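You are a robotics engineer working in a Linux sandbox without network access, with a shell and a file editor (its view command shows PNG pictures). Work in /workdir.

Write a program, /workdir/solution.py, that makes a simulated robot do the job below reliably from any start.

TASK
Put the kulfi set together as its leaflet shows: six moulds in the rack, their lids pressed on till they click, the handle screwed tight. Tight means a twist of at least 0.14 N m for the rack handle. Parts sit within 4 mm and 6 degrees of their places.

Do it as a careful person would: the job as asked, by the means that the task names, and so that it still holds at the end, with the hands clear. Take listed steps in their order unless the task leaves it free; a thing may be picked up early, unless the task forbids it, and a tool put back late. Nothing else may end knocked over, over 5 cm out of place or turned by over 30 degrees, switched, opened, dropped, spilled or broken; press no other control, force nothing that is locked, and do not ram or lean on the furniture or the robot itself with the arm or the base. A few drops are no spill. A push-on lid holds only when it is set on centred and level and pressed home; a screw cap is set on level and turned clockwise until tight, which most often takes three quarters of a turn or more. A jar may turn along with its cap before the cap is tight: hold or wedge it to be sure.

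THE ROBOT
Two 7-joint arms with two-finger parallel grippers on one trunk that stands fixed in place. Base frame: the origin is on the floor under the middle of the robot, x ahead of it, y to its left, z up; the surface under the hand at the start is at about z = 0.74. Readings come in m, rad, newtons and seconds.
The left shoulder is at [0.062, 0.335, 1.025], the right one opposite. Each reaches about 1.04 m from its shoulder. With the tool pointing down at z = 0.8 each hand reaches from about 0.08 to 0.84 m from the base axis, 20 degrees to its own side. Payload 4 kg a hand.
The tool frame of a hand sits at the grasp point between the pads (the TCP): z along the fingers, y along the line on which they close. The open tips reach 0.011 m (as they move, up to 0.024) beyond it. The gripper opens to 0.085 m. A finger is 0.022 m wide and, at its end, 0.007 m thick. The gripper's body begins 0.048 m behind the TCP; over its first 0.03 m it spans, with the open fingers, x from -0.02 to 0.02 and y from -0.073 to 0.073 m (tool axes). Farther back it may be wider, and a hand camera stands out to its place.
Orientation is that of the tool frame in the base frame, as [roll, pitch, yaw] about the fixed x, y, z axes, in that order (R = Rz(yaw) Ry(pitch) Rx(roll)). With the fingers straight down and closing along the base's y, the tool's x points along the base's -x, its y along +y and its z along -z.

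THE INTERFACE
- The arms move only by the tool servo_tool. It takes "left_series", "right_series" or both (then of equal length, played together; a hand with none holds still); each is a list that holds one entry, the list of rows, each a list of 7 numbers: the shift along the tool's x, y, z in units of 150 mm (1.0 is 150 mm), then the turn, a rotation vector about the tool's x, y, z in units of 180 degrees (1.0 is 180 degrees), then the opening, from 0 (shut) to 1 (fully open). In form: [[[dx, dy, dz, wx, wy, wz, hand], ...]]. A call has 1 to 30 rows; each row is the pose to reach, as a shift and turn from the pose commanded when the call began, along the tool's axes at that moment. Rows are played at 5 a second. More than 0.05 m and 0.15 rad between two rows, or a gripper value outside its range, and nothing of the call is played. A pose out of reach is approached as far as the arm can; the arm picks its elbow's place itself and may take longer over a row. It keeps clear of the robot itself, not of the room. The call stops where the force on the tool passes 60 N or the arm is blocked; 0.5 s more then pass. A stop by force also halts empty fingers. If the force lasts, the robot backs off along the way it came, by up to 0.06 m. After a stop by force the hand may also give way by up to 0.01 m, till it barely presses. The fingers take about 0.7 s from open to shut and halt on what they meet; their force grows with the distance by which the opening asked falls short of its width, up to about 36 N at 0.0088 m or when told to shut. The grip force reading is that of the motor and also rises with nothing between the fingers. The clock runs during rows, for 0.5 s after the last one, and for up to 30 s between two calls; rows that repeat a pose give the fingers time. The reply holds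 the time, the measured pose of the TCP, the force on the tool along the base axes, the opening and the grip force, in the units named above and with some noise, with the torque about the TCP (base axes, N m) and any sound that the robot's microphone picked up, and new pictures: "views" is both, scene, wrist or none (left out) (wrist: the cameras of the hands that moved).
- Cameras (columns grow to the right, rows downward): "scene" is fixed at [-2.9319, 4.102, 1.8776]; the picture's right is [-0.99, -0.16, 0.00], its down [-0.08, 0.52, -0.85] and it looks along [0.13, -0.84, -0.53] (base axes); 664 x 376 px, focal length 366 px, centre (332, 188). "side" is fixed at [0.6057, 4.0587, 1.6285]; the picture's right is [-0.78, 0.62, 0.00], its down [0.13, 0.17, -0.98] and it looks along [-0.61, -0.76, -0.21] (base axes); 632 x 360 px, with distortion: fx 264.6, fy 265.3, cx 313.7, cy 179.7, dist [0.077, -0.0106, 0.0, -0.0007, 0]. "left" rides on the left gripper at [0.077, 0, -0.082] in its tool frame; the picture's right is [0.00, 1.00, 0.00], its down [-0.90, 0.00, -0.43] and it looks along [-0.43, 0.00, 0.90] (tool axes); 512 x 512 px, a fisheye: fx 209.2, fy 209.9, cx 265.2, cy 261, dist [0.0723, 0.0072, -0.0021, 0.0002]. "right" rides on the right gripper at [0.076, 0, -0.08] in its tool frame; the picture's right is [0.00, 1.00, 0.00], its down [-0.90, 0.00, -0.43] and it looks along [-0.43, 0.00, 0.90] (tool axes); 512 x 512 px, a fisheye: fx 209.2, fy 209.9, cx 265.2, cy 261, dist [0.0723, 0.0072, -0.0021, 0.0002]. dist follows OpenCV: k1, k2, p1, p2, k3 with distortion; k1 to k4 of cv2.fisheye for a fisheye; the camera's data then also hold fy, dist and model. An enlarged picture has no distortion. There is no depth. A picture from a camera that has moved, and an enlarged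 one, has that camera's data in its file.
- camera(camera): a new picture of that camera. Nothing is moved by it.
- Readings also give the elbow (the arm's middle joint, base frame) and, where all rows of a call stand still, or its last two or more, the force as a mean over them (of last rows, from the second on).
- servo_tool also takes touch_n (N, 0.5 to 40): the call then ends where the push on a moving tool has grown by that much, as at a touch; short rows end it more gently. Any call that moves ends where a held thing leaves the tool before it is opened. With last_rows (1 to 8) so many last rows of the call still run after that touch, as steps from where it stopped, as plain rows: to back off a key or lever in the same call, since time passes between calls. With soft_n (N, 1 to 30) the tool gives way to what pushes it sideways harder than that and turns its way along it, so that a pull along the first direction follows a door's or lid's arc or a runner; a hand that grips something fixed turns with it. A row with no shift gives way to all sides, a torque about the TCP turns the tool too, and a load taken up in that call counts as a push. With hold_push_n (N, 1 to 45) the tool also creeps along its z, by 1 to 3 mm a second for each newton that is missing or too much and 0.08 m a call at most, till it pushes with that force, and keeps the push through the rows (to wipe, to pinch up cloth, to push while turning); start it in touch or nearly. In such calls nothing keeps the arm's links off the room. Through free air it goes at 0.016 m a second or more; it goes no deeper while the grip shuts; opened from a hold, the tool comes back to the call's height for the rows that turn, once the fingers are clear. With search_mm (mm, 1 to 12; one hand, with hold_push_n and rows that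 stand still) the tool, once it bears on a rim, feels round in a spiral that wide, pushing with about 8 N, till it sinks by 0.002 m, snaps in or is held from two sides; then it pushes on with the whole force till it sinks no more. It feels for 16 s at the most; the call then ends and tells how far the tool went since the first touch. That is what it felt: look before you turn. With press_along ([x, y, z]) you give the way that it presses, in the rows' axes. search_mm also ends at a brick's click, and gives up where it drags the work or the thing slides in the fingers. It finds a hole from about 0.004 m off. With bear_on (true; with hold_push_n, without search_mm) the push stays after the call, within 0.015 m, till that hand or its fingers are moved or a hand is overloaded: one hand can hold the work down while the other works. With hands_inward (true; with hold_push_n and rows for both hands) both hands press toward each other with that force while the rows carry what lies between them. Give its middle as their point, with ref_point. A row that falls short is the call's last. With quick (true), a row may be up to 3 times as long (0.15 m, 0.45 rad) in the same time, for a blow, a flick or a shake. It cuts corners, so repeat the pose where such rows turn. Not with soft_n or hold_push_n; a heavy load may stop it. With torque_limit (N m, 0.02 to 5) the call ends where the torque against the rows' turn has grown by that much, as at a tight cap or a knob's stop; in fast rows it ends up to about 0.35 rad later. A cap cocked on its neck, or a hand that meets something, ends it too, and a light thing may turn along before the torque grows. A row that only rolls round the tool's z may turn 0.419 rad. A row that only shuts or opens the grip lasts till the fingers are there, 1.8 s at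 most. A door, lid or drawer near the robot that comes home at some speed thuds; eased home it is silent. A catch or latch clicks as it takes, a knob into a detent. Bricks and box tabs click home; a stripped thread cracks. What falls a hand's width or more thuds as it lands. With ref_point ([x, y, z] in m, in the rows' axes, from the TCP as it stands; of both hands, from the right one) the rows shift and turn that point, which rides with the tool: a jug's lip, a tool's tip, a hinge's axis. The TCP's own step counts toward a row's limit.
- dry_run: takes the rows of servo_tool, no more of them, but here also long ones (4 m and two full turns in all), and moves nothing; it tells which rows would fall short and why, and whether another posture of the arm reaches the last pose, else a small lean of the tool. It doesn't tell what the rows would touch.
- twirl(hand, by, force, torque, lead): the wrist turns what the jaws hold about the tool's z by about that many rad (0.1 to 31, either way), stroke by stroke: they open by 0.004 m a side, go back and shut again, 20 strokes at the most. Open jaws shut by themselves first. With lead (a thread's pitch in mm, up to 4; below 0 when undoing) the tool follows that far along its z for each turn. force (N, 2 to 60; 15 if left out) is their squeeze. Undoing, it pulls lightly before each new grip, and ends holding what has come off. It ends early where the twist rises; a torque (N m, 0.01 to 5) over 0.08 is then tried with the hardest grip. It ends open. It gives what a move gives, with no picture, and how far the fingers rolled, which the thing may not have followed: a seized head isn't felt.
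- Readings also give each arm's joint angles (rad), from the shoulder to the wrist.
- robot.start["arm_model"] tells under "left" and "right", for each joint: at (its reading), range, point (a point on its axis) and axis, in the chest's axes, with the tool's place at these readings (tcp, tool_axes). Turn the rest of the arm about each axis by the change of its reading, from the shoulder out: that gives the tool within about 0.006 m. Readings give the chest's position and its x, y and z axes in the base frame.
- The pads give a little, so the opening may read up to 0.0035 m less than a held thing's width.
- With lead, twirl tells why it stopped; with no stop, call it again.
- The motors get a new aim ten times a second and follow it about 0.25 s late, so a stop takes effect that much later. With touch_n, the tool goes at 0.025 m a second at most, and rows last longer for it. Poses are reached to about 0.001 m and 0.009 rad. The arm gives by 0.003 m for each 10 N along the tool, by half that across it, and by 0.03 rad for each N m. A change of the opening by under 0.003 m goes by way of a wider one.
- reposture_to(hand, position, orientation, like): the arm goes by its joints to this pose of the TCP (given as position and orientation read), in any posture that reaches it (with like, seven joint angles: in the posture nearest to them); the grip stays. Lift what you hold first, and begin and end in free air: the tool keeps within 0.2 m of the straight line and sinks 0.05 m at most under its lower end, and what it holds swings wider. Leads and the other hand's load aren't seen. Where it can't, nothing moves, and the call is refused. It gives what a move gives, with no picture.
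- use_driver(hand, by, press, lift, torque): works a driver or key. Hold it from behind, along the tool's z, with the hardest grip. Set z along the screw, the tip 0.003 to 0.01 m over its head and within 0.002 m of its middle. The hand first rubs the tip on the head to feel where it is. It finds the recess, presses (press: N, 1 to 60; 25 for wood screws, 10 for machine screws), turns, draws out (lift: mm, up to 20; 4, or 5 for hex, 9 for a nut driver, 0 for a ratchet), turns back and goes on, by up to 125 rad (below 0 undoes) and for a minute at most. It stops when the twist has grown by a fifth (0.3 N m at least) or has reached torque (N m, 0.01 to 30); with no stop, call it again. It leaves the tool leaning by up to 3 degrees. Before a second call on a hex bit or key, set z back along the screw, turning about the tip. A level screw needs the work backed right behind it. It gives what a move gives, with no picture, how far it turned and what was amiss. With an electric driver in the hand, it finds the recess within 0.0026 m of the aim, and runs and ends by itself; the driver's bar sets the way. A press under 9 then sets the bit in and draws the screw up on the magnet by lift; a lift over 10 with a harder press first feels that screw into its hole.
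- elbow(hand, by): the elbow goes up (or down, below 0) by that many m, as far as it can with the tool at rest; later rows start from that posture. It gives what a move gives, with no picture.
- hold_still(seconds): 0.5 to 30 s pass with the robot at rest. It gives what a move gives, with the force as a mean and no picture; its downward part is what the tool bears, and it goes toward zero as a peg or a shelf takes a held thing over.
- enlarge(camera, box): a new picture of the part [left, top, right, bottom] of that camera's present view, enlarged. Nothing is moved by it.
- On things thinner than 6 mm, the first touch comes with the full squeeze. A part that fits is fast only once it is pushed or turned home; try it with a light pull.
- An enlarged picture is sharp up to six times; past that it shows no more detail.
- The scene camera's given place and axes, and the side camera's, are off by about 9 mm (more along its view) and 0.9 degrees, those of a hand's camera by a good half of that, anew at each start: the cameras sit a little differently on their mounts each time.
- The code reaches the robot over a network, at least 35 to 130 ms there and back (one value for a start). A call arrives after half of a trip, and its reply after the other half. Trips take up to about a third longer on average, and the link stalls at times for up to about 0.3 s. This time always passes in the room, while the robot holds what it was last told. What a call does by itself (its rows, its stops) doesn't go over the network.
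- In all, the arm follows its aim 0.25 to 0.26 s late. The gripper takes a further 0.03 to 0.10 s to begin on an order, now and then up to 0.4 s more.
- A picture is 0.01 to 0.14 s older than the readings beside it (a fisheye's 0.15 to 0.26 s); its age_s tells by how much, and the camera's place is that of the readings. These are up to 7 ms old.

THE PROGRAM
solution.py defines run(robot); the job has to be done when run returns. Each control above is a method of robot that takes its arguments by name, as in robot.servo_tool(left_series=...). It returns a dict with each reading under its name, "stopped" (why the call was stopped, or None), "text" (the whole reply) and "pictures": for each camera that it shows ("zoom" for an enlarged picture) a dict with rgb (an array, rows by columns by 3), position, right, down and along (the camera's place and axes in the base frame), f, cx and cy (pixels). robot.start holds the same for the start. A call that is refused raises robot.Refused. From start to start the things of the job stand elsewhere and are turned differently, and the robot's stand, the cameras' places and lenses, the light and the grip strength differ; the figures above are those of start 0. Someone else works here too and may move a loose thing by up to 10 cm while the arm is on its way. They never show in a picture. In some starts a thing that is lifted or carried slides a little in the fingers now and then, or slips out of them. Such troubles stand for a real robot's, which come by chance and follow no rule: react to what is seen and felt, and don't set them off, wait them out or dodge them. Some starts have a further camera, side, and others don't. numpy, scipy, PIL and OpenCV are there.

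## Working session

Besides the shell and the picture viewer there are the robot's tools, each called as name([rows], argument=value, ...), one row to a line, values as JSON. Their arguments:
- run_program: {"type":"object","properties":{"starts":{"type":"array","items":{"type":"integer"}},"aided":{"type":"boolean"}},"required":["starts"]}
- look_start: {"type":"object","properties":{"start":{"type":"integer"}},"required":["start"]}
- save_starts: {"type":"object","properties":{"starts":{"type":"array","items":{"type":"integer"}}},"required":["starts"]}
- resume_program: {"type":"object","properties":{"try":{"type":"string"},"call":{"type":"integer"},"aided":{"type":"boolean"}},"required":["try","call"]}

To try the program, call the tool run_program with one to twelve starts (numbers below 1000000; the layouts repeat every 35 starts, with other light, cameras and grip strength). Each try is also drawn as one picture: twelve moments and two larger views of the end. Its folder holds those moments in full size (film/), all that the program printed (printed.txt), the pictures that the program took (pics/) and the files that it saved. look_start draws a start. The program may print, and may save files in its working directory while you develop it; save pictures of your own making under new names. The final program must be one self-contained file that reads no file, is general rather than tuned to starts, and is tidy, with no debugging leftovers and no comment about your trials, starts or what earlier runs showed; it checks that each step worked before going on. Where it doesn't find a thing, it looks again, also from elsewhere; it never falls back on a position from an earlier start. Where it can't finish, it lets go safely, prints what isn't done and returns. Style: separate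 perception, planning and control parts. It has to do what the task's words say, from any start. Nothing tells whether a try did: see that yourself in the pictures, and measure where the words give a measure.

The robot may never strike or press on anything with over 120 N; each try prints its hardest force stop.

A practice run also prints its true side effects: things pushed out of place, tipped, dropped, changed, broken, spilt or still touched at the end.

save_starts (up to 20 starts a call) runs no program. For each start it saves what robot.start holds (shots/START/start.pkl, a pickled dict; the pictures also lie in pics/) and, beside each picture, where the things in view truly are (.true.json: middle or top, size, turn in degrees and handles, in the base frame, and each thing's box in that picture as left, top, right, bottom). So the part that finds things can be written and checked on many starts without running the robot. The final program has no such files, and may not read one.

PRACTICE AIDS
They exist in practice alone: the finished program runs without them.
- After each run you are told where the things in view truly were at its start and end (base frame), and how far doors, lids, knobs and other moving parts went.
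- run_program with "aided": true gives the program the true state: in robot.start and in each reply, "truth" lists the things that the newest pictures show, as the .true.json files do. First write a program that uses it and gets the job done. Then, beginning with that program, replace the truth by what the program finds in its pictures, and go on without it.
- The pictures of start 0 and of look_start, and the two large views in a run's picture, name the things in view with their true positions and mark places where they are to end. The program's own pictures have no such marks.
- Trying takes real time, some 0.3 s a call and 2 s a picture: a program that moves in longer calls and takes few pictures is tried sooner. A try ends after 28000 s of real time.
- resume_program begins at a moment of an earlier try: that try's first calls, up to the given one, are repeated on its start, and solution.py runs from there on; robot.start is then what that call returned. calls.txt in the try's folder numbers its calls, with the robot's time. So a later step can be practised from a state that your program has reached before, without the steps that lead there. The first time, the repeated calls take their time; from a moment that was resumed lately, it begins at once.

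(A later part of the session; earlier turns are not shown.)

View /workdir/dev/a.png

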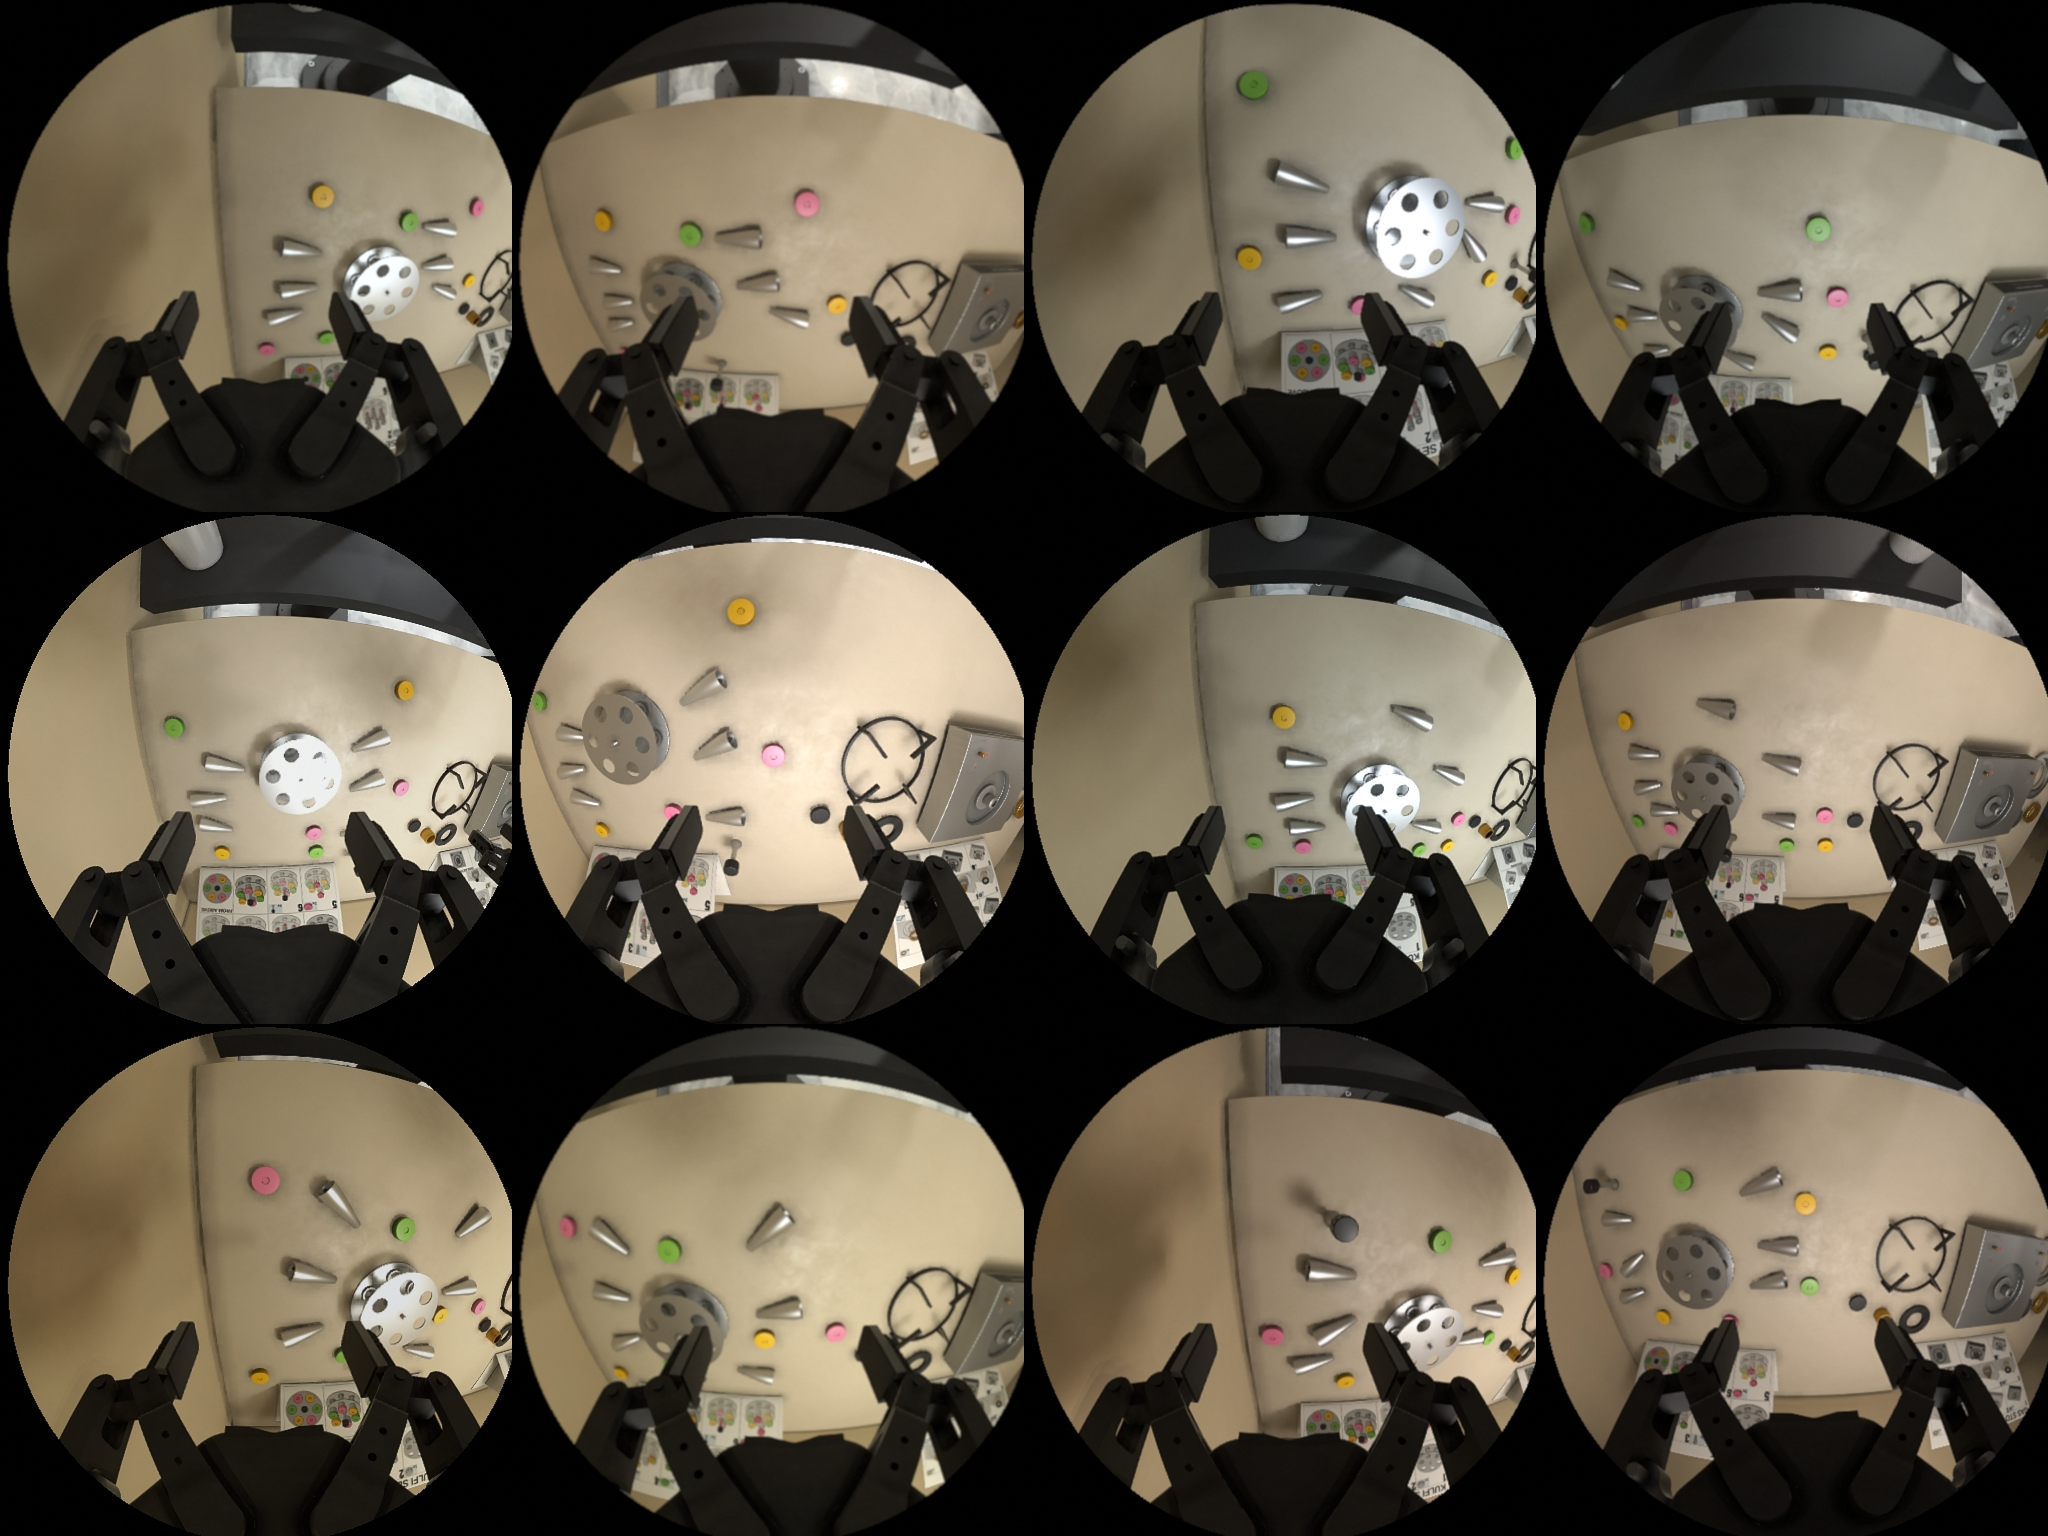

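View /workdir/dev/b.png

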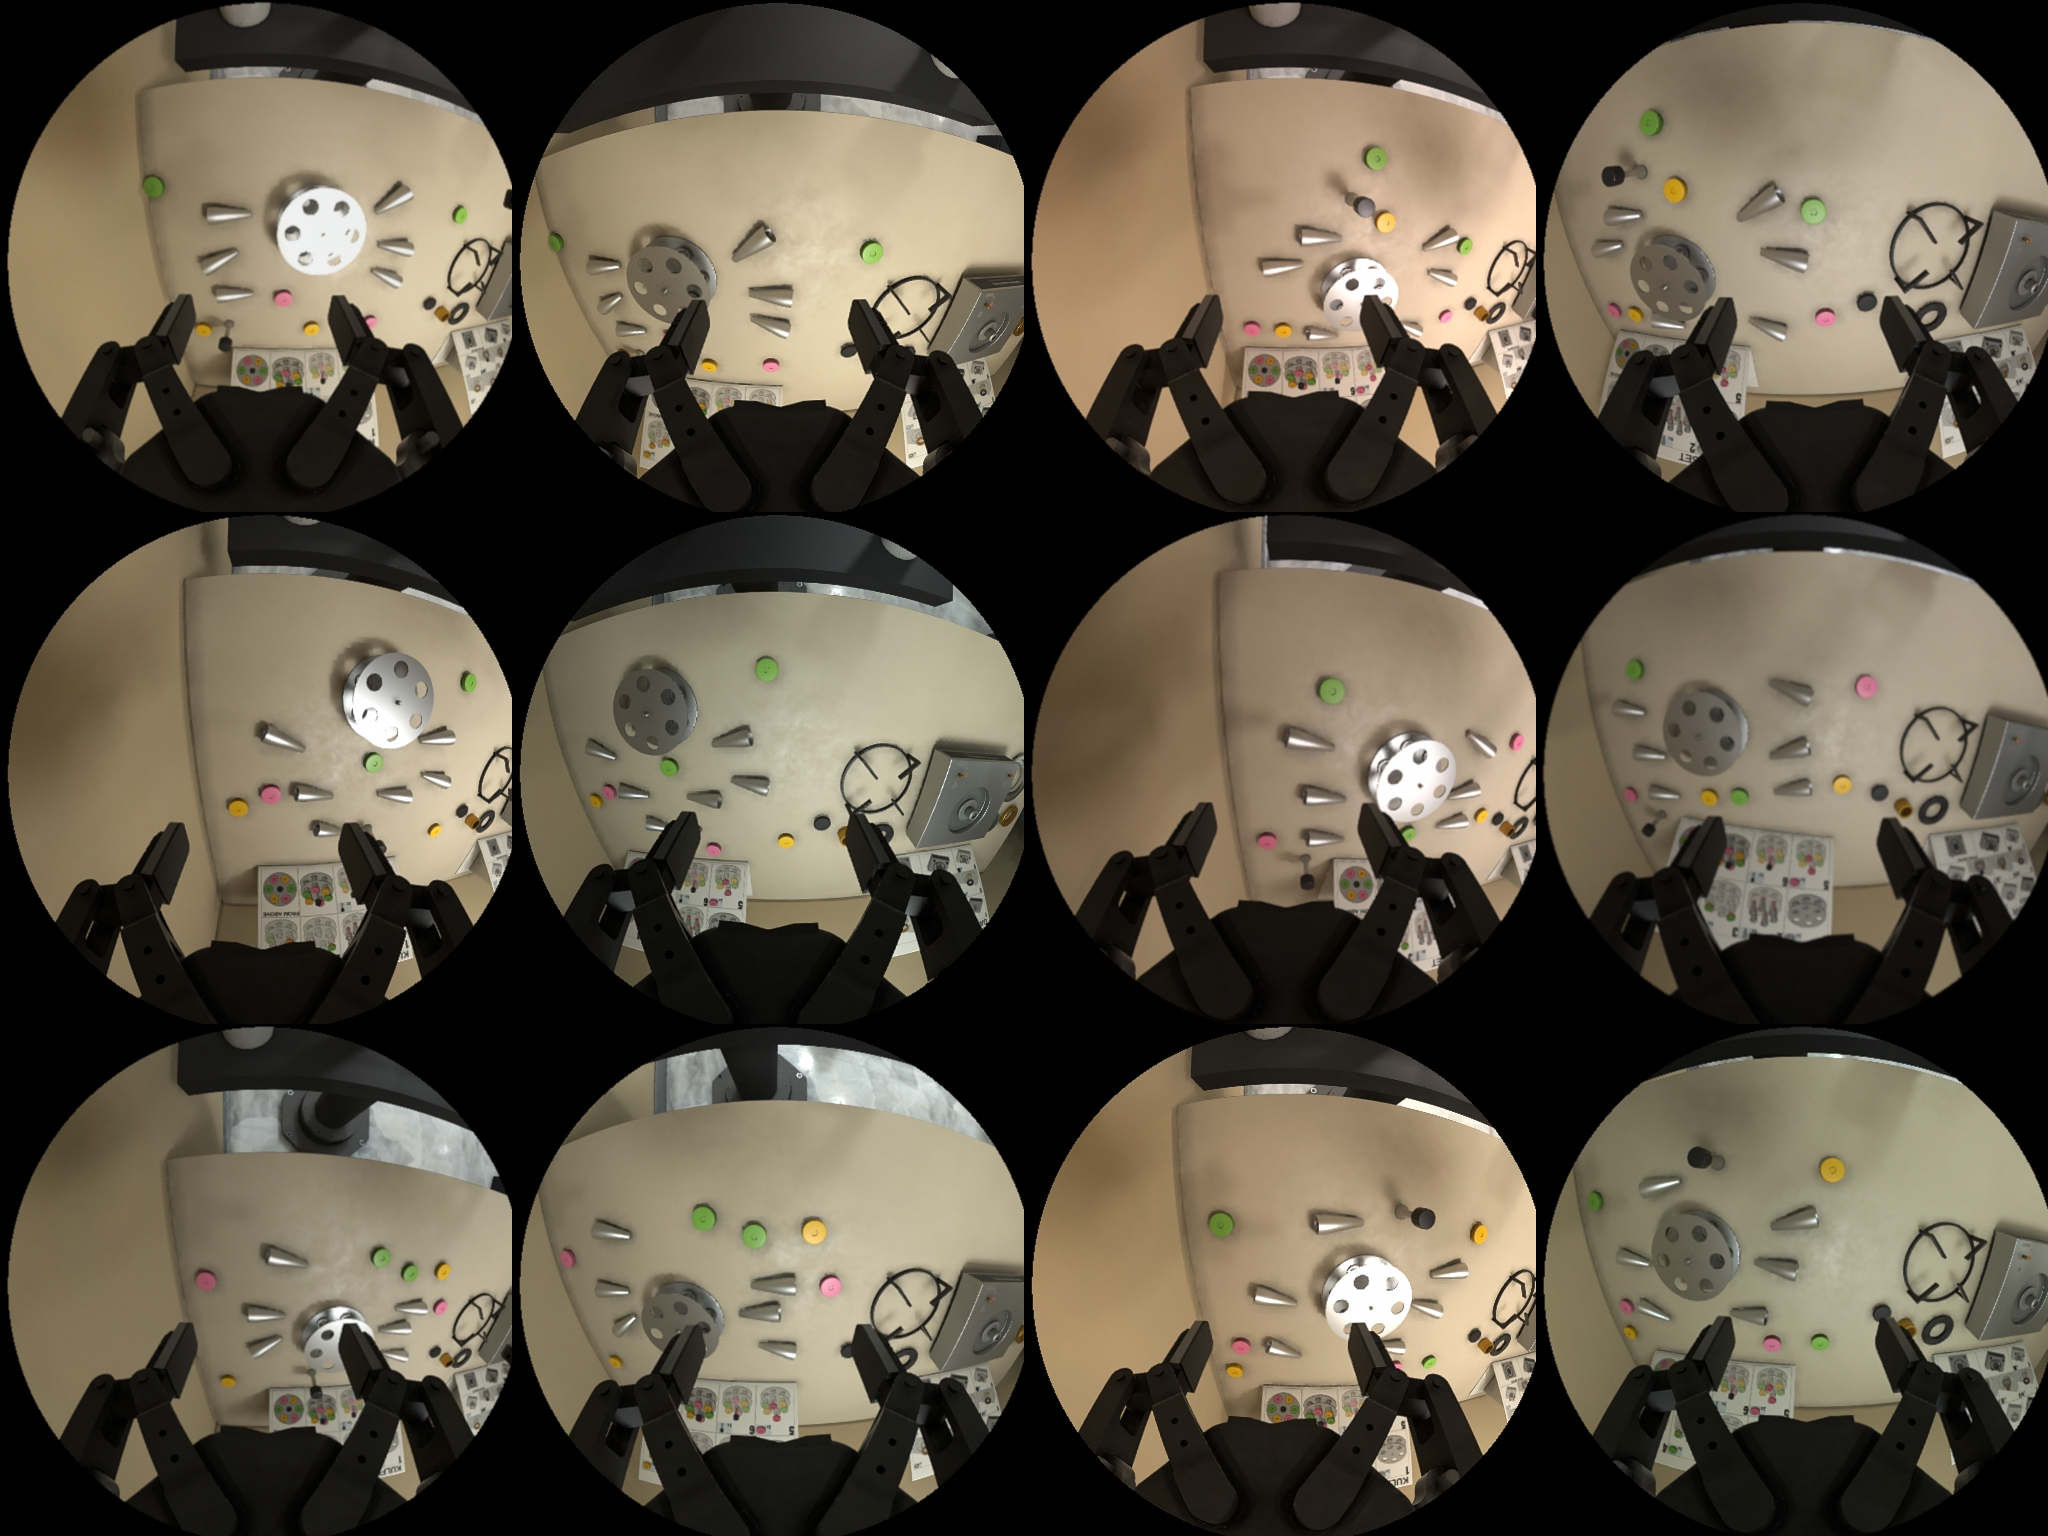

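```bash
cd /workdir; python3 - <<'E'
import json,pickle,glob
for s in range(20):
    T={}
    for f in glob.glob(f'shots/{s}/pics/*.true.json'):
        for t in json.load(open(f))['things']:
            T[(t['name'],tuple(t['centre']))]=t
    st=pickle.load(open(f'shots/{s}/start.pkl','rb'))
    print('==',s,st['left_position'],st['right_position'],st['left_orientation'],st['chest position'],list(st['pictures']))
    print('  ',' | '.join(f"{t['name'].replace('kulfi ','').replace(' mould lid','')} {t['centre'][0]:.2f},{t['centre'][1]:.2f},{t['centre'][2]:.3f}"+(f" y{t['yaw']:.0f}" if t['name'] in('kulfi mould','kulfi rack') else '') for t in T.values()))
    print('  ',sorted(set((t['name'][-6:],tuple(t['size']),t['tilt']) for t in T.values())))
E
```

```text
== 0 [0.4538, 0.0738, 1.0315] [0.4817, -0.4014, 1.0479] [3.141, 0.0, -3.141] [0.0001, -0.0, 1.0247] ['scene', 'right', 'left', 'side']
   rack 0.65,-0.13,0.773 y-94 | mould 0.51,0.00,0.752 y157 | mould 0.57,-0.33,0.752 y-33 | mould 0.60,0.04,0.752 y166 | mould 0.66,-0.32,0.752 y-19 | mould 0.68,0.10,0.752 y140 | mould 0.74,-0.35,0.752 y-9 | green 0.50,-0.09,0.747 | yellow 0.46,-0.29,0.747 | pink 0.44,0.13,0.747 | green 0.83,-0.23,0.747 | yellow 0.66,0.21,0.747 | pink 0.87,-0.39,0.747 | rack handle 0.87,-0.08,0.783
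   [(' mould', (0.035, 0.035, 0.086), 83), ('handle', (0.032, 0.032, 0.086), 0), ('i rack', (0.172, 0.172, 0.066), 0), ('ld lid', (0.043, 0.043, 0.015), 0)]
== 1 [0.3752, 0.0251, 1.0007] [0.5644, -0.4031, 1.0007] [3.141, 0.0, -3.142] [0.0002, -0.0001, 1.0247] ['scene', 'right', 'left', 'side']
   rack 0.57,-0.19,0.773 y-80 | mould 0.52,-0.02,0.752 y162 | mould 0.51,-0.38,0.752 y-42 | mould 0.73,-0.13,0.752 y134 | mould 0.60,-0.37,0.752 y-24 | mould 0.61,-0.02,0.752 y118 | mould 0.73,-0.38,0.752 y-9 | green 0.39,0.06,0.747 | yellow 0.64,-0.48,0.747 | pink 0.53,0.10,0.747 | green 0.36,-0.46,0.747 | yellow 0.70,0.09,0.747 | pink 0.75,-0.26,0.747 | rack handle 0.66,0.18,0.783 | leaflet 0.92,-0.21,0.873 | pan support 0.59,0.33,0.766
   [(' mould', (0.035, 0.035, 0.086), 83), ('eaflet', (0.42, 0.193, 0.265), 0), ('handle', (0.032, 0.032, 0.086), 0), ('i rack', (0.172, 0.172, 0.066), 0), ('ld lid', (0.043, 0.043, 0.015), 0), ('upport', (0.186, 0.186, 0.052), 0)]
== 2 [0.5207, 0.1563, 1.0189] [0.4146, -0.1987, 1.1001] [-3.141, 0.0, -3.142] [-0.0, -0.0002, 1.0248] ['scene', 'right', 'left', 'side']
   rack 0.53,-0.13,0.773 y-98 | mould 0.46,0.03,0.752 y-178 | mould 0.52,-0.29,0.752 y-36 | mould 0.57,0.04,0.752 y-178 | mould 0.61,-0.34,0.752 y-19 | mould 0.72,0.05,0.752 y163 | mould 0.69,-0.33,0.752 y-39 | green 0.79,-0.05,0.747 | yellow 0.79,-0.33,0.747 | pink 0.58,0.16,0.747 | green 0.43,-0.40,0.747 | yellow 0.34,0.10,0.747 | pink 0.72,-0.07,0.747 | rack handle 0.81,0.07,0.783 | crown cover 0.71,0.26,0.747 | pan support 0.59,0.38,0.766
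   [(' cover', (0.044, 0.044, 0.015), 0), (' mould', (0.035, 0.035, 0.086), 83), ('handle', (0.032, 0.032, 0.086), 0), ('i rack', (0.172, 0.172, 0.066), 0), ('ld lid', (0.043, 0.043, 0.015), 0), ('upport', (0.186, 0.186, 0.052), 0)]
== 3 [0.4465, 0.1092, 1.0939] [0.4437, -0.3137, 1.0482] [-3.141, 0.0, -3.142] [0.0, 0.0001, 1.0248] ['scene', 'right', 'left', 'side']
   rack 0.62,-0.11,0.773 y-92 | mould 0.42,-0.07,0.752 y140 | mould 0.52,-0.28,0.752 y-31 | mould 0.55,0.07,0.752 y140 | mould 0.62,-0.30,0.752 y-14 | mould 0.71,0.05,0.752 y146 | mould 0.70,-0.27,0.752 y-27 | green 0.80,0.07,0.747 | yellow 0.44,-0.33,0.747 | pink 0.70,0.17,0.747 | green 0.75,-0.41,0.747 | yellow 0.80,0.18,0.747 | pink 0.76,-0.28,0.747 | rack handle 0.78,-0.09,0.783
   [(' mould', (0.035, 0.035, 0.086), 83), ('handle', (0.032, 0.032, 0.086), 0), ('i rack', (0.172, 0.172, 0.066), 0), ('ld lid', (0.043, 0.043, 0.015), 0)]
== 4 [0.4559, 0.059, 1.0036] [0.4989, -0.38, 1.0021] [-3.141, 0.0, 3.142] [-0.0001, -0.0001, 1.0248] ['scene', 'right', 'left', 'side']
   rack 0.62,-0.13,0.773 y-173 | mould 0.45,0.04,0.752 y-162 | mould 0.45,-0.26,0.752 y-66 | mould 0.59,0.06,0.752 y169 | mould 0.56,-0.30,0.752 y-37 | mould 0.77,0.01,0.752 y145 | mould 0.69,-0.31,0.752 y-5 | green 0.47,-0.14,0.747 | yellow 0.82,-0.40,0.747 | pink 0.65,0.18,0.747 | green 0.76,-0.20,0.747 | yellow 0.66,0.03,0.747 | pink 0.41,-0.38,0.747 | rack handle 0.81,-0.14,0.783 | crown cover 0.71,0.26,0.747 | pan support 0.59,0.38,0.766
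   [(' cover', (0.044, 0.044, 0.015), 0), (' mould', (0.035, 0.035, 0.086), 83), ('handle', (0.032, 0.032, 0.086), 0), ('i rack', (0.172, 0.172, 0.066), 0), ('ld lid', (0.043, 0.043, 0.015), 0), ('upport', (0.186, 0.186, 0.052), 0)]
== 5 [0.5391, 0.0683, 1.0916] [0.4284, -0.4503, 0.9911] [-3.141, 0.0, 3.141] [0.0002, 0.0, 1.0249] ['scene', 'right', 'left', 'side']
   rack 0.62,-0.17,0.773 y-88 | mould 0.45,-0.01,0.752 y175 | mould 0.48,-0.38,0.752 y-32 | mould 0.57,0.02,0.752 y153 | mould 0.60,-0.36,0.752 y7 | mould 0.66,-0.01,0.752 y169 | mould 0.69,-0.40,0.752 y-10 | green 0.67,0.09,0.747 | yellow 0.76,-0.32,0.747 | pink 0.77,-0.12,0.747 | green 0.42,-0.18,0.747 | yellow 0.49,0.08,0.747 | pink 0.62,-0.48,0.747 | rack handle 0.40,-0.38,0.783 | crown cover 0.71,0.20,0.747 | pan support 0.59,0.33,0.766
   [(' cover', (0.044, 0.044, 0.015), 0), (' mould', (0.035, 0.035, 0.086), 83), ('handle', (0.032, 0.032, 0.086), 0), ('i rack', (0.172, 0.172, 0.066), 0), ('ld lid', (0.043, 0.043, 0.015), 0), ('upport', (0.186, 0.186, 0.052), 0)]
== 6 [0.3755, 0.0262, 1.0053] [0.4576, -0.2929, 1.0668] [3.141, 0.0, 3.141] [-0.0001, -0.0, 1.0248] ['scene', 'right', 'left', 'side']
   rack 0.50,-0.18,0.773 y-91 | mould 0.43,-0.02,0.752 y-166 | mould 0.47,-0.36,0.752 y-23 | mould 0.54,0.01,0.752 y152 | mould 0.57,-0.39,0.752 y4 | mould 0.61,0.01,0.752 y135 | mould 0.66,-0.36,0.752 y-22 | green 0.45,0.20,0.747 | yellow 0.79,-0.46,0.747 | pink 0.77,0.01,0.747 | green 0.41,-0.52,0.747 | yellow 0.78,-0.16,0.747 | pink 0.68,-0.24,0.747 | rack handle 0.77,-0.38,0.783 | pan support 0.59,0.33,0.766
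   [(' mould', (0.035, 0.035, 0.086), 83), ('handle', (0.032, 0.032, 0.086), 0), ('i rack', (0.172, 0.172, 0.066), 0), ('ld lid', (0.043, 0.043, 0.015), 0), ('upport', (0.186, 0.186, 0.052), 0)]
== 7 [0.5293, 0.1233, 1.012] [0.4511, -0.3029, 1.0637] [3.142, 0.0, -3.141] [0.0001, -0.0, 1.0248] ['scene', 'right', 'left', 'side']
   rack 0.65,-0.14,0.773 y-89 | mould 0.52,0.05,0.752 y-174 | mould 0.52,-0.24,0.752 y-26 | mould 0.61,0.09,0.752 y142 | mould 0.58,-0.32,0.752 y-18 | mould 0.78,0.04,0.752 y132 | mould 0.79,-0.21,0.752 y-37 | green 0.53,0.14,0.747 | yellow 0.77,-0.32,0.747 | pink 0.76,0.17,0.747 | green 0.35,-0.14,0.747 | yellow 0.48,-0.10,0.747 | pink 0.77,-0.40,0.747 | rack handle 0.44,-0.18,0.783 | crown cover 0.71,0.26,0.747 | pan support 0.59,0.38,0.766
   [(' cover', (0.044, 0.044, 0.015), 0), (' mould', (0.035, 0.035, 0.086), 83), ('handle', (0.032, 0.032, 0.086), 0), ('i rack', (0.172, 0.172, 0.066), 0), ('ld lid', (0.043, 0.043, 0.015), 0), ('upport', (0.186, 0.186, 0.052), 0)]
== 8 [0.4514, 0.0867, 1.0827] [0.4855, -0.3967, 1.0623] [3.142, 0.0, -3.141] [-0.0, -0.0001, 1.0248] ['scene', 'right', 'left', 'side']
   rack 0.43,-0.16,0.773 y-1 | mould 0.50,-0.01,0.752 y168 | mould 0.52,-0.36,0.752 y-47 | mould 0.60,0.03,0.752 y145 | mould 0.74,-0.23,0.752 y-39 | mould 0.65,-0.09,0.752 y153 | mould 0.64,-0.29,0.752 y-33 | green 0.36,0.07,0.747 | yellow 0.67,-0.45,0.747 | pink 0.82,-0.09,0.747 | green 0.56,-0.16,0.747 | yellow 0.78,0.12,0.747 | pink 0.64,-0.38,0.747 | rack handle 0.75,-0.13,0.783 | pan support 0.59,0.33,0.766 | crown cover 0.71,0.20,0.747
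   [(' cover', (0.044, 0.044, 0.015), 0), (' mould', (0.035, 0.035, 0.086), 83), ('handle', (0.032, 0.032, 0.086), 0), ('i rack', (0.172, 0.172, 0.066), 0), ('ld lid', (0.043, 0.043, 0.015), 0), ('upport', (0.186, 0.186, 0.052), 0)]
== 9 [0.543, 0.0181, 1.0908] [0.471, -0.4258, 1.0159] [-3.141, 0.0, -3.14] [-0.0002, -0.0, 1.0249] ['scene', 'right', 'left', 'side']
   rack 0.57,-0.18,0.773 y74 | mould 0.49,-0.01,0.752 y134 | mould 0.51,-0.39,0.752 y-37 | mould 0.61,-0.01,0.752 y174 | mould 0.62,-0.35,0.752 y-33 | mould 0.71,-0.00,0.752 y168 | mould 0.73,-0.34,0.752 y-32 | green 0.73,-0.13,0.747 | yellow 0.73,-0.21,0.747 | pink 0.48,0.14,0.747 | green 0.42,-0.35,0.747 | yellow 0.69,0.11,0.747 | pink 0.74,-0.47,0.747 | rack handle 0.80,-0.38,0.783 | crown cover 0.71,0.20,0.747
   [(' cover', (0.044, 0.044, 0.015), 0), (' mould', (0.035, 0.035, 0.086), 83), ('handle', (0.032, 0.032, 0.086), 0), ('i rack', (0.172, 0.172, 0.066), 0), ('ld lid', (0.043, 0.043, 0.015), 0)]
== 10 [0.5377, 0.0794, 1.0333] [0.4565, -0.2947, 1.0688] [3.141, 0.0, -3.141] [-0.0002, -0.0, 1.0248] ['scene', 'right', 'left', 'side']
   rack 0.72,-0.12,0.773 y-79 | mould 0.64,0.07,0.752 y157 | mould 0.52,-0.25,0.752 y-38 | mould 0.70,0.04,0.752 y161 | mould 0.65,-0.30,0.752 y-29 | mould 0.80,0.08,0.752 y144 | mould 0.74,-0.30,0.752 y9 | green 0.54,0.04,0.747 | yellow 0.89,-0.41,0.747 | pink 0.64,0.18,0.747 | green 0.51,-0.05,0.747 | yellow 0.53,0.14,0.747 | pink 0.56,-0.43,0.747 | rack handle 0.86,-0.16,0.783 | pan support 0.69,0.38,0.766 | crown cover 0.81,0.26,0.747
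   [(' cover', (0.044, 0.044, 0.015), 0), (' mould', (0.035, 0.035, 0.086), 83), ('handle', (0.032, 0.032, 0.086), 0), ('i rack', (0.172, 0.172, 0.066), 0), ('ld lid', (0.043, 0.043, 0.015), 0), ('upport', (0.186, 0.186, 0.052), 0)]
== 11 [0.5377, 0.0779, 1.0498] [0.4555, -0.2967, 1.0293] [3.141, 0.0, -3.14] [0.0, -0.0002, 1.0249] ['scene', 'right', 'left', 'side']
   rack 0.58,-0.14,0.773 y-92 | mould 0.52,0.06,0.752 y169 | mould 0.43,-0.20,0.752 y-19 | mould 0.61,0.02,0.752 y143 | mould 0.58,-0.32,0.752 y-41 | mould 0.72,-0.05,0.752 y153 | mould 0.72,-0.30,0.752 y-52 | green 0.80,0.12,0.747 | yellow 0.80,-0.43,0.747 | pink 0.81,0.00,0.747 | green 0.43,-0.41,0.747 | yellow 0.43,0.12,0.747 | pink 0.72,-0.40,0.747 | rack handle 0.40,-0.08,0.783 | crown cover 0.71,0.26,0.747 | pan support 0.59,0.38,0.766
   [(' cover', (0.044, 0.044, 0.015), 0), (' mould', (0.035, 0.035, 0.086), 83), ('handle', (0.032, 0.032, 0.086), 0), ('i rack', (0.172, 0.172, 0.066), 0), ('ld lid', (0.043, 0.043, 0.015), 0), ('upport', (0.186, 0.186, 0.052), 0)]
== 12 [0.5431, -0.0146, 1.0627] [0.4411, -0.4419, 1.1006] [-3.142, 0.0, -3.142] [-0.0, 0.0001, 1.0247] ['scene', 'right', 'left', 'side']
   rack 0.62,-0.24,0.773 y-97 | mould 0.51,-0.05,0.752 y161 | mould 0.50,-0.43,0.752 y-71 | mould 0.62,-0.03,0.752 y153 | mould 0.61,-0.41,0.752 y-32 | mould 0.80,-0.16,0.752 y122 | mould 0.71,-0.41,0.752 y-28 | green 0.35,0.12,0.747 | yellow 0.82,-0.40,0.747 | pink 0.38,-0.15,0.747 | green 0.55,-0.54,0.747 | yellow 0.70,0.08,0.747 | pink 0.76,-0.51,0.747 | rack handle 0.49,-0.20,0.783 | crown cover 0.71,0.15,0.747 | pan support 0.59,0.28,0.766
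   [(' cover', (0.044, 0.044, 0.015), 0), (' mould', (0.035, 0.035, 0.086), 83), ('handle', (0.032, 0.032, 0.086), 0), ('i rack', (0.172, 0.172, 0.066), 0), ('ld lid', (0.043, 0.043, 0.015), 0), ('upport', (0.186, 0.186, 0.052), 0)]
== 13 [0.4519, 0.0849, 1.0474] [0.5565, -0.4081, 0.9989] [3.142, 0.0, 3.142] [0.0, 0.0001, 1.0248] ['scene', 'right', 'left', 'side']
   rack 0.62,-0.21,0.773 y-94 | mould 0.58,-0.05,0.752 y136 | mould 0.56,-0.40,0.752 y-52 | mould 0.66,-0.03,0.752 y167 | mould 0.66,-0.38,0.752 y-7 | mould 0.74,-0.05,0.752 y139 | mould 0.73,-0.41,0.752 y-24 | green 0.65,0.08,0.747 | yellow 0.43,-0.26,0.747 | pink 0.45,-0.13,0.747 | green 0.58,-0.52,0.747 | yellow 0.48,-0.05,0.747 | pink 0.78,-0.25,0.747 | pan support 0.65,0.28,0.766 | crown cover 0.77,0.15,0.747
   [(' cover', (0.044, 0.044, 0.015), 0), (' mould', (0.035, 0.035, 0.086), 83), ('i rack', (0.172, 0.172, 0.066), 0), ('ld lid', (0.043, 0.043, 0.015), 0), ('upport', (0.186, 0.186, 0.052), 0)]
== 14 [0.5377, 0.0792, 1.0073] [0.4623, -0.3695, 1.0256] [-3.141, 0.0, -3.141] [0.0001, -0.0001, 1.0248] ['scene', 'right', 'left', 'side']
   rack 0.65,-0.11,0.773 y179 | mould 0.52,0.04,0.752 y179 | mould 0.42,-0.27,0.752 y-55 | mould 0.62,0.06,0.752 y165 | mould 0.57,-0.28,0.752 y-2 | mould 0.69,0.05,0.752 y145 | mould 0.66,-0.33,0.752 y-32 | green 0.36,0.01,0.747 | yellow 0.73,-0.29,0.747 | pink 0.41,-0.14,0.747 | green 0.38,-0.40,0.747 | yellow 0.80,-0.17,0.747 | pink 0.50,-0.44,0.747 | rack handle 0.84,-0.34,0.783 | crown cover 0.71,0.26,0.747 | pan support 0.59,0.38,0.766
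   [(' cover', (0.044, 0.044, 0.015), 0), (' mould', (0.035, 0.035, 0.086), 83), ('handle', (0.032, 0.032, 0.086), 0), ('i rack', (0.172, 0.172, 0.066), 0), ('ld lid', (0.043, 0.043, 0.015), 0), ('upport', (0.186, 0.186, 0.052), 0)]
== 15 [0.5229, 0.1483, 0.9936] [0.5326, -0.3318, 1.0193] [3.141, 0.0, -3.14] [0.0, -0.0002, 1.0247] ['scene', 'right', 'left', 'side']
   rack 0.58,-0.15,0.773 y-90 | mould 0.52,0.09,0.752 y178 | mould 0.45,-0.27,0.752 y-34 | mould 0.61,0.07,0.752 y161 | mould 0.59,-0.30,0.752 y-18 | mould 0.72,-0.05,0.752 y140 | mould 0.69,-0.34,0.752 y-6 | green 0.79,0.10,0.747 | yellow 0.78,-0.27,0.747 | pink 0.53,-0.01,0.747 | green 0.50,-0.44,0.747 | yellow 0.31,0.02,0.747 | pink 0.42,-0.15,0.747 | rack handle 0.72,-0.20,0.783 | crown cover 0.71,0.26,0.747 | pan support 0.59,0.38,0.766
   [(' cover', (0.044, 0.044, 0.015), 0), (' mould', (0.035, 0.035, 0.086), 83), ('handle', (0.032, 0.032, 0.086), 0), ('i rack', (0.172, 0.172, 0.066), 0), ('ld lid', (0.043, 0.043, 0.015), 0), ('upport', (0.186, 0.186, 0.052), 0)]
== 16 [0.5426, 0.0295, 1.0633] [0.4901, -0.43, 1.0136] [-3.141, 0.0, -3.141] [0.0002, 0.0002, 1.0248] ['scene', 'right', 'left', 'side']
   rack 0.58,-0.23,0.773 y-73 | mould 0.43,-0.12,0.752 y164 | mould 0.47,-0.41,0.752 y-20 | mould 0.52,-0.04,0.752 y136 | mould 0.59,-0.44,0.752 y6 | mould 0.61,-0.04,0.752 y175 | mould 0.77,-0.33,0.752 y-41 | green 0.43,0.02,0.747 | yellow 0.47,-0.54,0.747 | pink 0.74,-0.20,0.747 | green 0.85,-0.43,0.747 | yellow 0.71,-0.01,0.747 | pink 0.79,-0.48,0.747 | rack handle 0.80,-0.04,0.783 | crown cover 0.71,0.15,0.747 | pan support 0.59,0.28,0.766
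   [(' cover', (0.044, 0.044, 0.015), 0), (' mould', (0.035, 0.035, 0.086), 83), ('handle', (0.032, 0.032, 0.086), 0), ('i rack', (0.172, 0.172, 0.066), 0), ('ld lid', (0.043, 0.043, 0.015), 0), ('upport', (0.186, 0.186, 0.052), 0)]
== 17 [0.4402, 0.1326, 1.0491] [0.5023, -0.3756, 1.0066] [3.141, 0.0, 3.141] [-0.0001, -0.0, 1.0248] ['scene', 'right', 'left', 'side']
   rack 0.63,-0.12,0.773 y-84 | mould 0.53,0.05,0.752 y149 | mould 0.53,-0.35,0.752 y-46 | mould 0.60,0.09,0.752 y139 | mould 0.61,-0.28,0.752 y-24 | mould 0.77,-0.07,0.752 y161 | mould 0.72,-0.29,0.752 y-15 | green 0.42,0.08,0.747 | yellow 0.62,-0.44,0.747 | pink 0.65,0.21,0.747 | green 0.45,-0.29,0.747 | yellow 0.73,0.14,0.747 | pink 0.34,-0.30,0.747 | pan support 0.59,0.38,0.766 | crown cover 0.71,0.26,0.747
   [(' cover', (0.044, 0.044, 0.015), 0), (' mould', (0.035, 0.035, 0.086), 83), ('i rack', (0.172, 0.172, 0.066), 0), ('ld lid', (0.043, 0.043, 0.015), 0), ('upport', (0.186, 0.186, 0.052), 0)]
== 18 [0.4494, 0.0977, 1.1] [0.5068, -0.3802, 1.0256] [3.142, 0.0, -3.141] [-0.0001, 0.0002, 1.0248] ['scene', 'right', 'left', 'side']
   rack 0.49,-0.12,0.773 y165 | mould 0.53,0.08,0.752 y173 | mould 0.53,-0.29,0.752 y-28 | mould 0.62,0.08,0.752 y158 | mould 0.60,-0.34,0.752 y-19 | mould 0.70,-0.05,0.752 y125 | mould 0.79,-0.21,0.752 y-12 | green 0.39,0.04,0.747 | yellow 0.66,-0.20,0.747 | pink 0.73,0.14,0.747 | green 0.41,-0.33,0.747 | yellow 0.79,0.01,0.747 | pink 0.72,-0.35,0.747 | rack handle 0.78,-0.09,0.783
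   [(' mould', (0.035, 0.035, 0.086), 83), ('handle', (0.032, 0.032, 0.086), 0), ('i rack', (0.172, 0.172, 0.066), 0), ('ld lid', (0.043, 0.043, 0.015), 0)]
== 19 [0.5313, 0.1146, 1.0115] [0.5045, -0.2946, 1.0025] [-3.141, 0.0, -3.142] [0.0, -0.0001, 1.025] ['scene', 'right', 'left', 'side']
   rack 0.75,-0.12,0.773 y-85 | mould 0.58,0.07,0.752 y177 | mould 0.62,-0.24,0.752 y-26 | mould 0.68,0.04,0.752 y153 | mould 0.69,-0.29,0.752 y-20 | mould 0.75,0.10,0.752 y159 | mould 0.76,-0.30,0.752 y-18 | green 0.66,0.14,0.747 | yellow 0.67,-0.40,0.747 | pink 0.82,0.14,0.747 | green 0.53,-0.19,0.747 | yellow 0.56,0.17,0.747 | pink 0.58,-0.43,0.747 | rack handle 0.53,-0.01,0.783 | pan support 0.69,0.38,0.766 | crown cover 0.81,0.26,0.747
   [(' cover', (0.044, 0.044, 0.015), 0), (' mould', (0.035, 0.035, 0.086), 83), ('handle', (0.032, 0.032, 0.086), 0), ('i rack', (0.172, 0.172, 0.066), 0), ('ld lid', (0.043, 0.043, 0.015), 0), ('upport', (0.186, 0.186, 0.052), 0)]
```

```bash
cd /workdir; cat > dev/base.py <<'E'
import numpy as np, cv2, pickle
from scipy.spatial.transform import Rotation as Rot, Slerp
DOWN=np.diag([-1.,1,-1])
def Rz(a): return Rot.from_euler('z',a).as_matrix()
def Ry(a): return Rot.from_euler('y',a).as_matrix()
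def Rx(a): return Rot.from_euler('x',a).as_matrix()
class Bot:
    def __init__(s,robot):
        s.r=robot; s.last=dict(robot.start); s.open={'left':1.,'right':1.}; s.log=[]
    def upd(s,rep,tag=''):
        s.last.update(rep); 
        s.log.append((tag,{k:v for k,v in rep.items()}))
        return rep
    def pose(s,h):
        return np.array(s.last[h+'_position']), Rot.from_euler('xyz',s.last[h+'_orientation']).as_matrix()
    def rows(s,h,p,R,o,step=0.035,astep=0.13,hold=0):
        p0,R0=s.pose(h)
        d=R0.T@(np.array(p)-p0); w=Rot.from_matrix(R0.T@R).as_rotvec()
        n=int(max(1,np.ceil(np.linalg.norm(d)/step),np.ceil(np.linalg.norm(w)/astep)))
        rows=[[*(d*k/n/0.15),*(w*k/n/np.pi),o] for k in range(1,n+1)]
        return [list(map(float,r)) for r in rows+[rows[-1]]*hold]
    def move(s,h,p=None,R=None,o=None,views='none',step=0.035,hold=0,tag='',**kw):
        p0,R0=s.pose(h)
        p=p0 if p is None else p; R=R0 if R is None else R
        if o is not None: s.open[h]=o
        while True:
            rows=s.rows(h,p,R,s.open[h],step=step,hold=hold)
            last=len(rows)<=30
            rep=s.upd(s.r.servo_tool(**{h+'_series':[rows[:30]]},views=views if last else 'none',**kw),tag)
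            if last or rep['stopped']: break
        if rep['stopped']: print('  stopped:',rep['stopped'])
        return rep
    def pic(s,h,tag=''):
        return s.upd(s.r.camera(camera=h),tag)
    def zoom(s,h,box,tag=''):
        return s.upd(s.r.enlarge(camera=h,box=[int(b) for b in box]),tag)
    def save(s,name='log.pkl'):
        pickle.dump(s.log,open(name,'wb'))
def project(pic,P):
    P=np.atleast_2d(P)-pic['position']
    c=np.stack([P@pic['right'],P@pic['down'],P@pic['along']],-1)
    if pic.get('model')=='fisheye':
        r=np.hypot(c[:,0],c[:,1]); t=np.arctan2(r,c[:,2]); k=pic['dist']
        td=t*(1+k[0]*t**2+k[1]*t**4+k[2]*t**6+k[3]*t**8); sc=td/np.maximum(r,1e-9)
        return np.stack([pic['cx']+pic['f']*c[:,0]*sc,pic['cy']+pic['fy']*c[:,1]*sc],-1)
    return np.stack([pic['cx']+pic['f']*c[:,0]/c[:,2],pic['cy']+pic.get('fy',pic['f'])*c[:,1]/c[:,2]],-1)
def zoom_at(b,h,P,half,tag=''):
    pic=b.last['pictures'][h] if h in b.last['pictures'] else b.lastpic
    b.lastpic=pic
    u=project(pic,P)[0]
    return b.zoom(h,[max(0,u[0]-half),max(0,u[1]-half),min(511,u[0]+half),min(511,u[1]+half)],tag)
E
cat > dev/e1.py <<'E'
def run(robot):
    b=Bot(robot)
    print([m for m in dir(robot) if not m.startswith('_')])
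    b.move('left',[0.45,0.25,1.05],DOWN)
    R=Ry(-0.5)@DOWN
    rep=b.move('right',[0.72,-0.21,0.98],R,views='wrist',hold=2)
    print(rep['text']); print(rep.keys())
    rep=b.move('right',[0.74,-0.21,0.90],Ry(-0.9)@DOWN,views='wrist',hold=2)
    print(rep['text'])
    r=b.zoom('right',[130,100,400,370]); print(r['text']); print({k:(v.shape if k=='rgb' else v) for k,v in r['pictures']['zoom'].items()})
    r=b.zoom('right',[180,130,270,220])
    b.move('right',[0.66,-0.131,1.0],DOWN,views='wrist',hold=2)
    b.move('right',[0.66,-0.131,0.90],Ry(0.44)@DOWN,views='wrist',hold=2)
    b.zoom('right',[130,120,400,390])
    b.move('right',[0.53,-0.131,0.86],Ry(-0.5)@DOWN,views='wrist',hold=2)
    b.zoom('right',[130,120,400,390])
    b.save()
E
cat dev/base.py dev/e1.py > solution.py
```

```text
(no output)
```

run_program(starts=[0], aided=true)

```text
start 0: the program ran to its end; ended at 16 s after 10 calls; force stops 0; side effects: none; picture: runs/003_start0/film.png
truly, at the start (base frame, m): kulfi rack middle [0.646, -0.131, 0.773], turned -94.0 degrees; kulfi mould middle [0.506, 0.004, 0.752], turned 157.0 degrees; kulfi mould middle [0.57, -0.325, 0.752], turned -33.0 degrees; kulfi mould middle [0.602, 0.036, 0.752], turned 166.0 degrees; kulfi mould middle [0.664, -0.322, 0.752], turned -19.0 degrees; kulfi mould middle [0.683, 0.101, 0.752], turned 140.0 degrees; kulfi mould middle [0.74, -0.349, 0.752], turned -9.0 degrees; green mould lid middle [0.498, -0.087, 0.747], turned 172.0 degrees; yellow mould lid middle [0.458, -0.292, 0.747], turned 173.0 degrees; pink mould lid middle [0.443, 0.127, 0.747], turned 158.0 degrees; green mould lid middle [0.827, -0.231, 0.747], turned 144.0 degrees; yellow mould lid middle [0.655, 0.207,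 0.747], turned -35.0 degrees; pink mould lid middle [0.868, -0.394, 0.747], turned 40.0 degrees; rack handle middle [0.867, -0.078, 0.783], turned 154.0 degrees
truly, at the end (base frame, m): kulfi rack middle [0.646, -0.131, 0.773], turned -94.0 degrees; kulfi mould middle [0.506, 0.004, 0.752], turned 157.0 degrees; kulfi mould middle [0.57, -0.325, 0.752], turned -33.0 degrees; kulfi mould middle [0.602, 0.036, 0.752], turned 166.0 degrees; kulfi mould middle [0.664, -0.322, 0.752], turned -19.0 degrees; kulfi mould middle [0.683, 0.101, 0.752], turned 140.0 degrees; kulfi mould middle [0.74, -0.349, 0.752], turned -9.0 degrees; green mould lid middle [0.498, -0.087, 0.747], turned 172.0 degrees; yellow mould lid middle [0.458, -0.292, 0.747], turned 173.0 degrees; pink mould lid middle [0.443, 0.127, 0.747], turned 158.0 degrees; green mould lid middle [0.827, -0.231, 0.747], turned 144.0 degrees; yellow mould lid middle [0.655, 0.207, 0.747], turned -35.0 degrees; pink mould lid middle [0.868, -0.394, 0.747], turned 40.0 degrees; rack handle middle [0.867, -0.078, 0.783], turned 154.0 degrees; pan support middle [0.645, 0.38, 0.766], turned -90.0 degrees; crown cover middle [0.765, 0.255, 0.747], turned -90.0 degrees
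2512, 1.0493]
left_orientation: [3.141, 0.0, -3.141]
left_wrist_force: [-0.4, 0.2, -0.3]
left_mean force: [-0.02, 0.2, 0.05]
left_wrist_torque: [-0.03, -0.01, -0.02]
left_grip_width: 0.0854
left_grip_force: 0.0
left_joint angles: [-0.065, 0.239, -0.335, 1.588, 0.08, 1.326, 2.861]
left_elbow: [0.1574, 0.3426, 1.4343]
right_position: [0.7225, -0.207, 0.9812]
right_orientation: [3.14, 0.499, 3.138]
right_wrist_force: [-0.7, -0.8, 0.0]
right_mean force: [0.49, 0.58, -0.25]
right_wrist_torque: [-0.04, 0.0, 0.02]
right_grip_width: 0.0851
right_grip_force: 0.1
right_joint angles: [0.695, 0.702, 0.846, 1.381, -0.648, 0.801, -2.906]
right_elbow: [0.2754, -0.161, 1.3438]
right joints allow a turn about the tool's z of: [0.349, -6.283]
chest position: [0.0001, -0.0, 1.0247]
chest axes: [[1.0, 0.0, 0.0], [0.0, 1.0, 0.0], [0.0, 0.0, 1.0]]
dict_keys(['stopped', 'text', 't', 'left_position', 'left_orientation', 'left_wrist_force', 'left_mean force', 'left_wrist_torque', 'left_grip_width', 'left_grip_force', 'left_joint angles', 'left_elbow', 'right_position', 'right_orientation', 'right_wrist_force', 'right_mean force', 'right_wrist_torque', 'right_grip_width', 'right_grip_force', 'right_joint angles', 'right_elbow', "right joints allow a turn about the tool's z of", 'chest position', 'chest axes', 'truth', 'pictures'])
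t: 7.3
left_position: [0.4488, 0.2509, 1.0493]
left_orientation: [3.141, 0.0, -3.141]
left_wrist_force: [0.3, 0.4, 0.3]
left_mean force: [0.13, -0.08, -0.24]
left_wrist_torque: [0.03, 0.02, -0.02]
left_grip_width: 0.0854
left_grip_force: 0.1
left_joint angles: [-0.065, 0.239, -0.335, 1.588, 0.08, 1.328, 2.861]
left_elbow: [0.1574, 0.3426, 1.4343]
right_position: [0.737, -0.2138, 0.8994]
right_orientation: [-3.138, 0.901, -3.133]
right_wrist_force: [0.2, 0.9, 0.6]
right_mean force: [0.31, 0.16, -0.16]
right_wrist_torque: [0.0, 0.0, 0.0]
right_grip_width: 0.0851
right_grip_force: 0.1
right_joint angles: [0.182, 0.698, -0.11, 1.834, -0.738, -0.375, -2.545]
right_elbow: [0.327, -0.2876, 1.3482]
right joints allow a turn about the tool's z of: [2.793, -6.283]
chest position: [0.0001, -0.0, 1.0247]
chest axes: [[1.0, 0.0, 0.0], [0.0, 1.0, 0.0], [0.0, 0.0, 1.0]]
1.39 times; it has an f, cx and cy of its own
{'position': array([ 0.6265, -0.2146,  0.8902]), 'right': array([-7.6e-03,  1.0e+00, -1.0e-04]), 'down': array([0.2244, 0.0018, 0.9744]), 'along': array([ 0.9744,  0.0074, -0.2245]), 'f': 291.4, 'cx': 256.3, 'cy': 315.8, 'age_s': 0.176, 'rgb': (512, 512, 3)}
```

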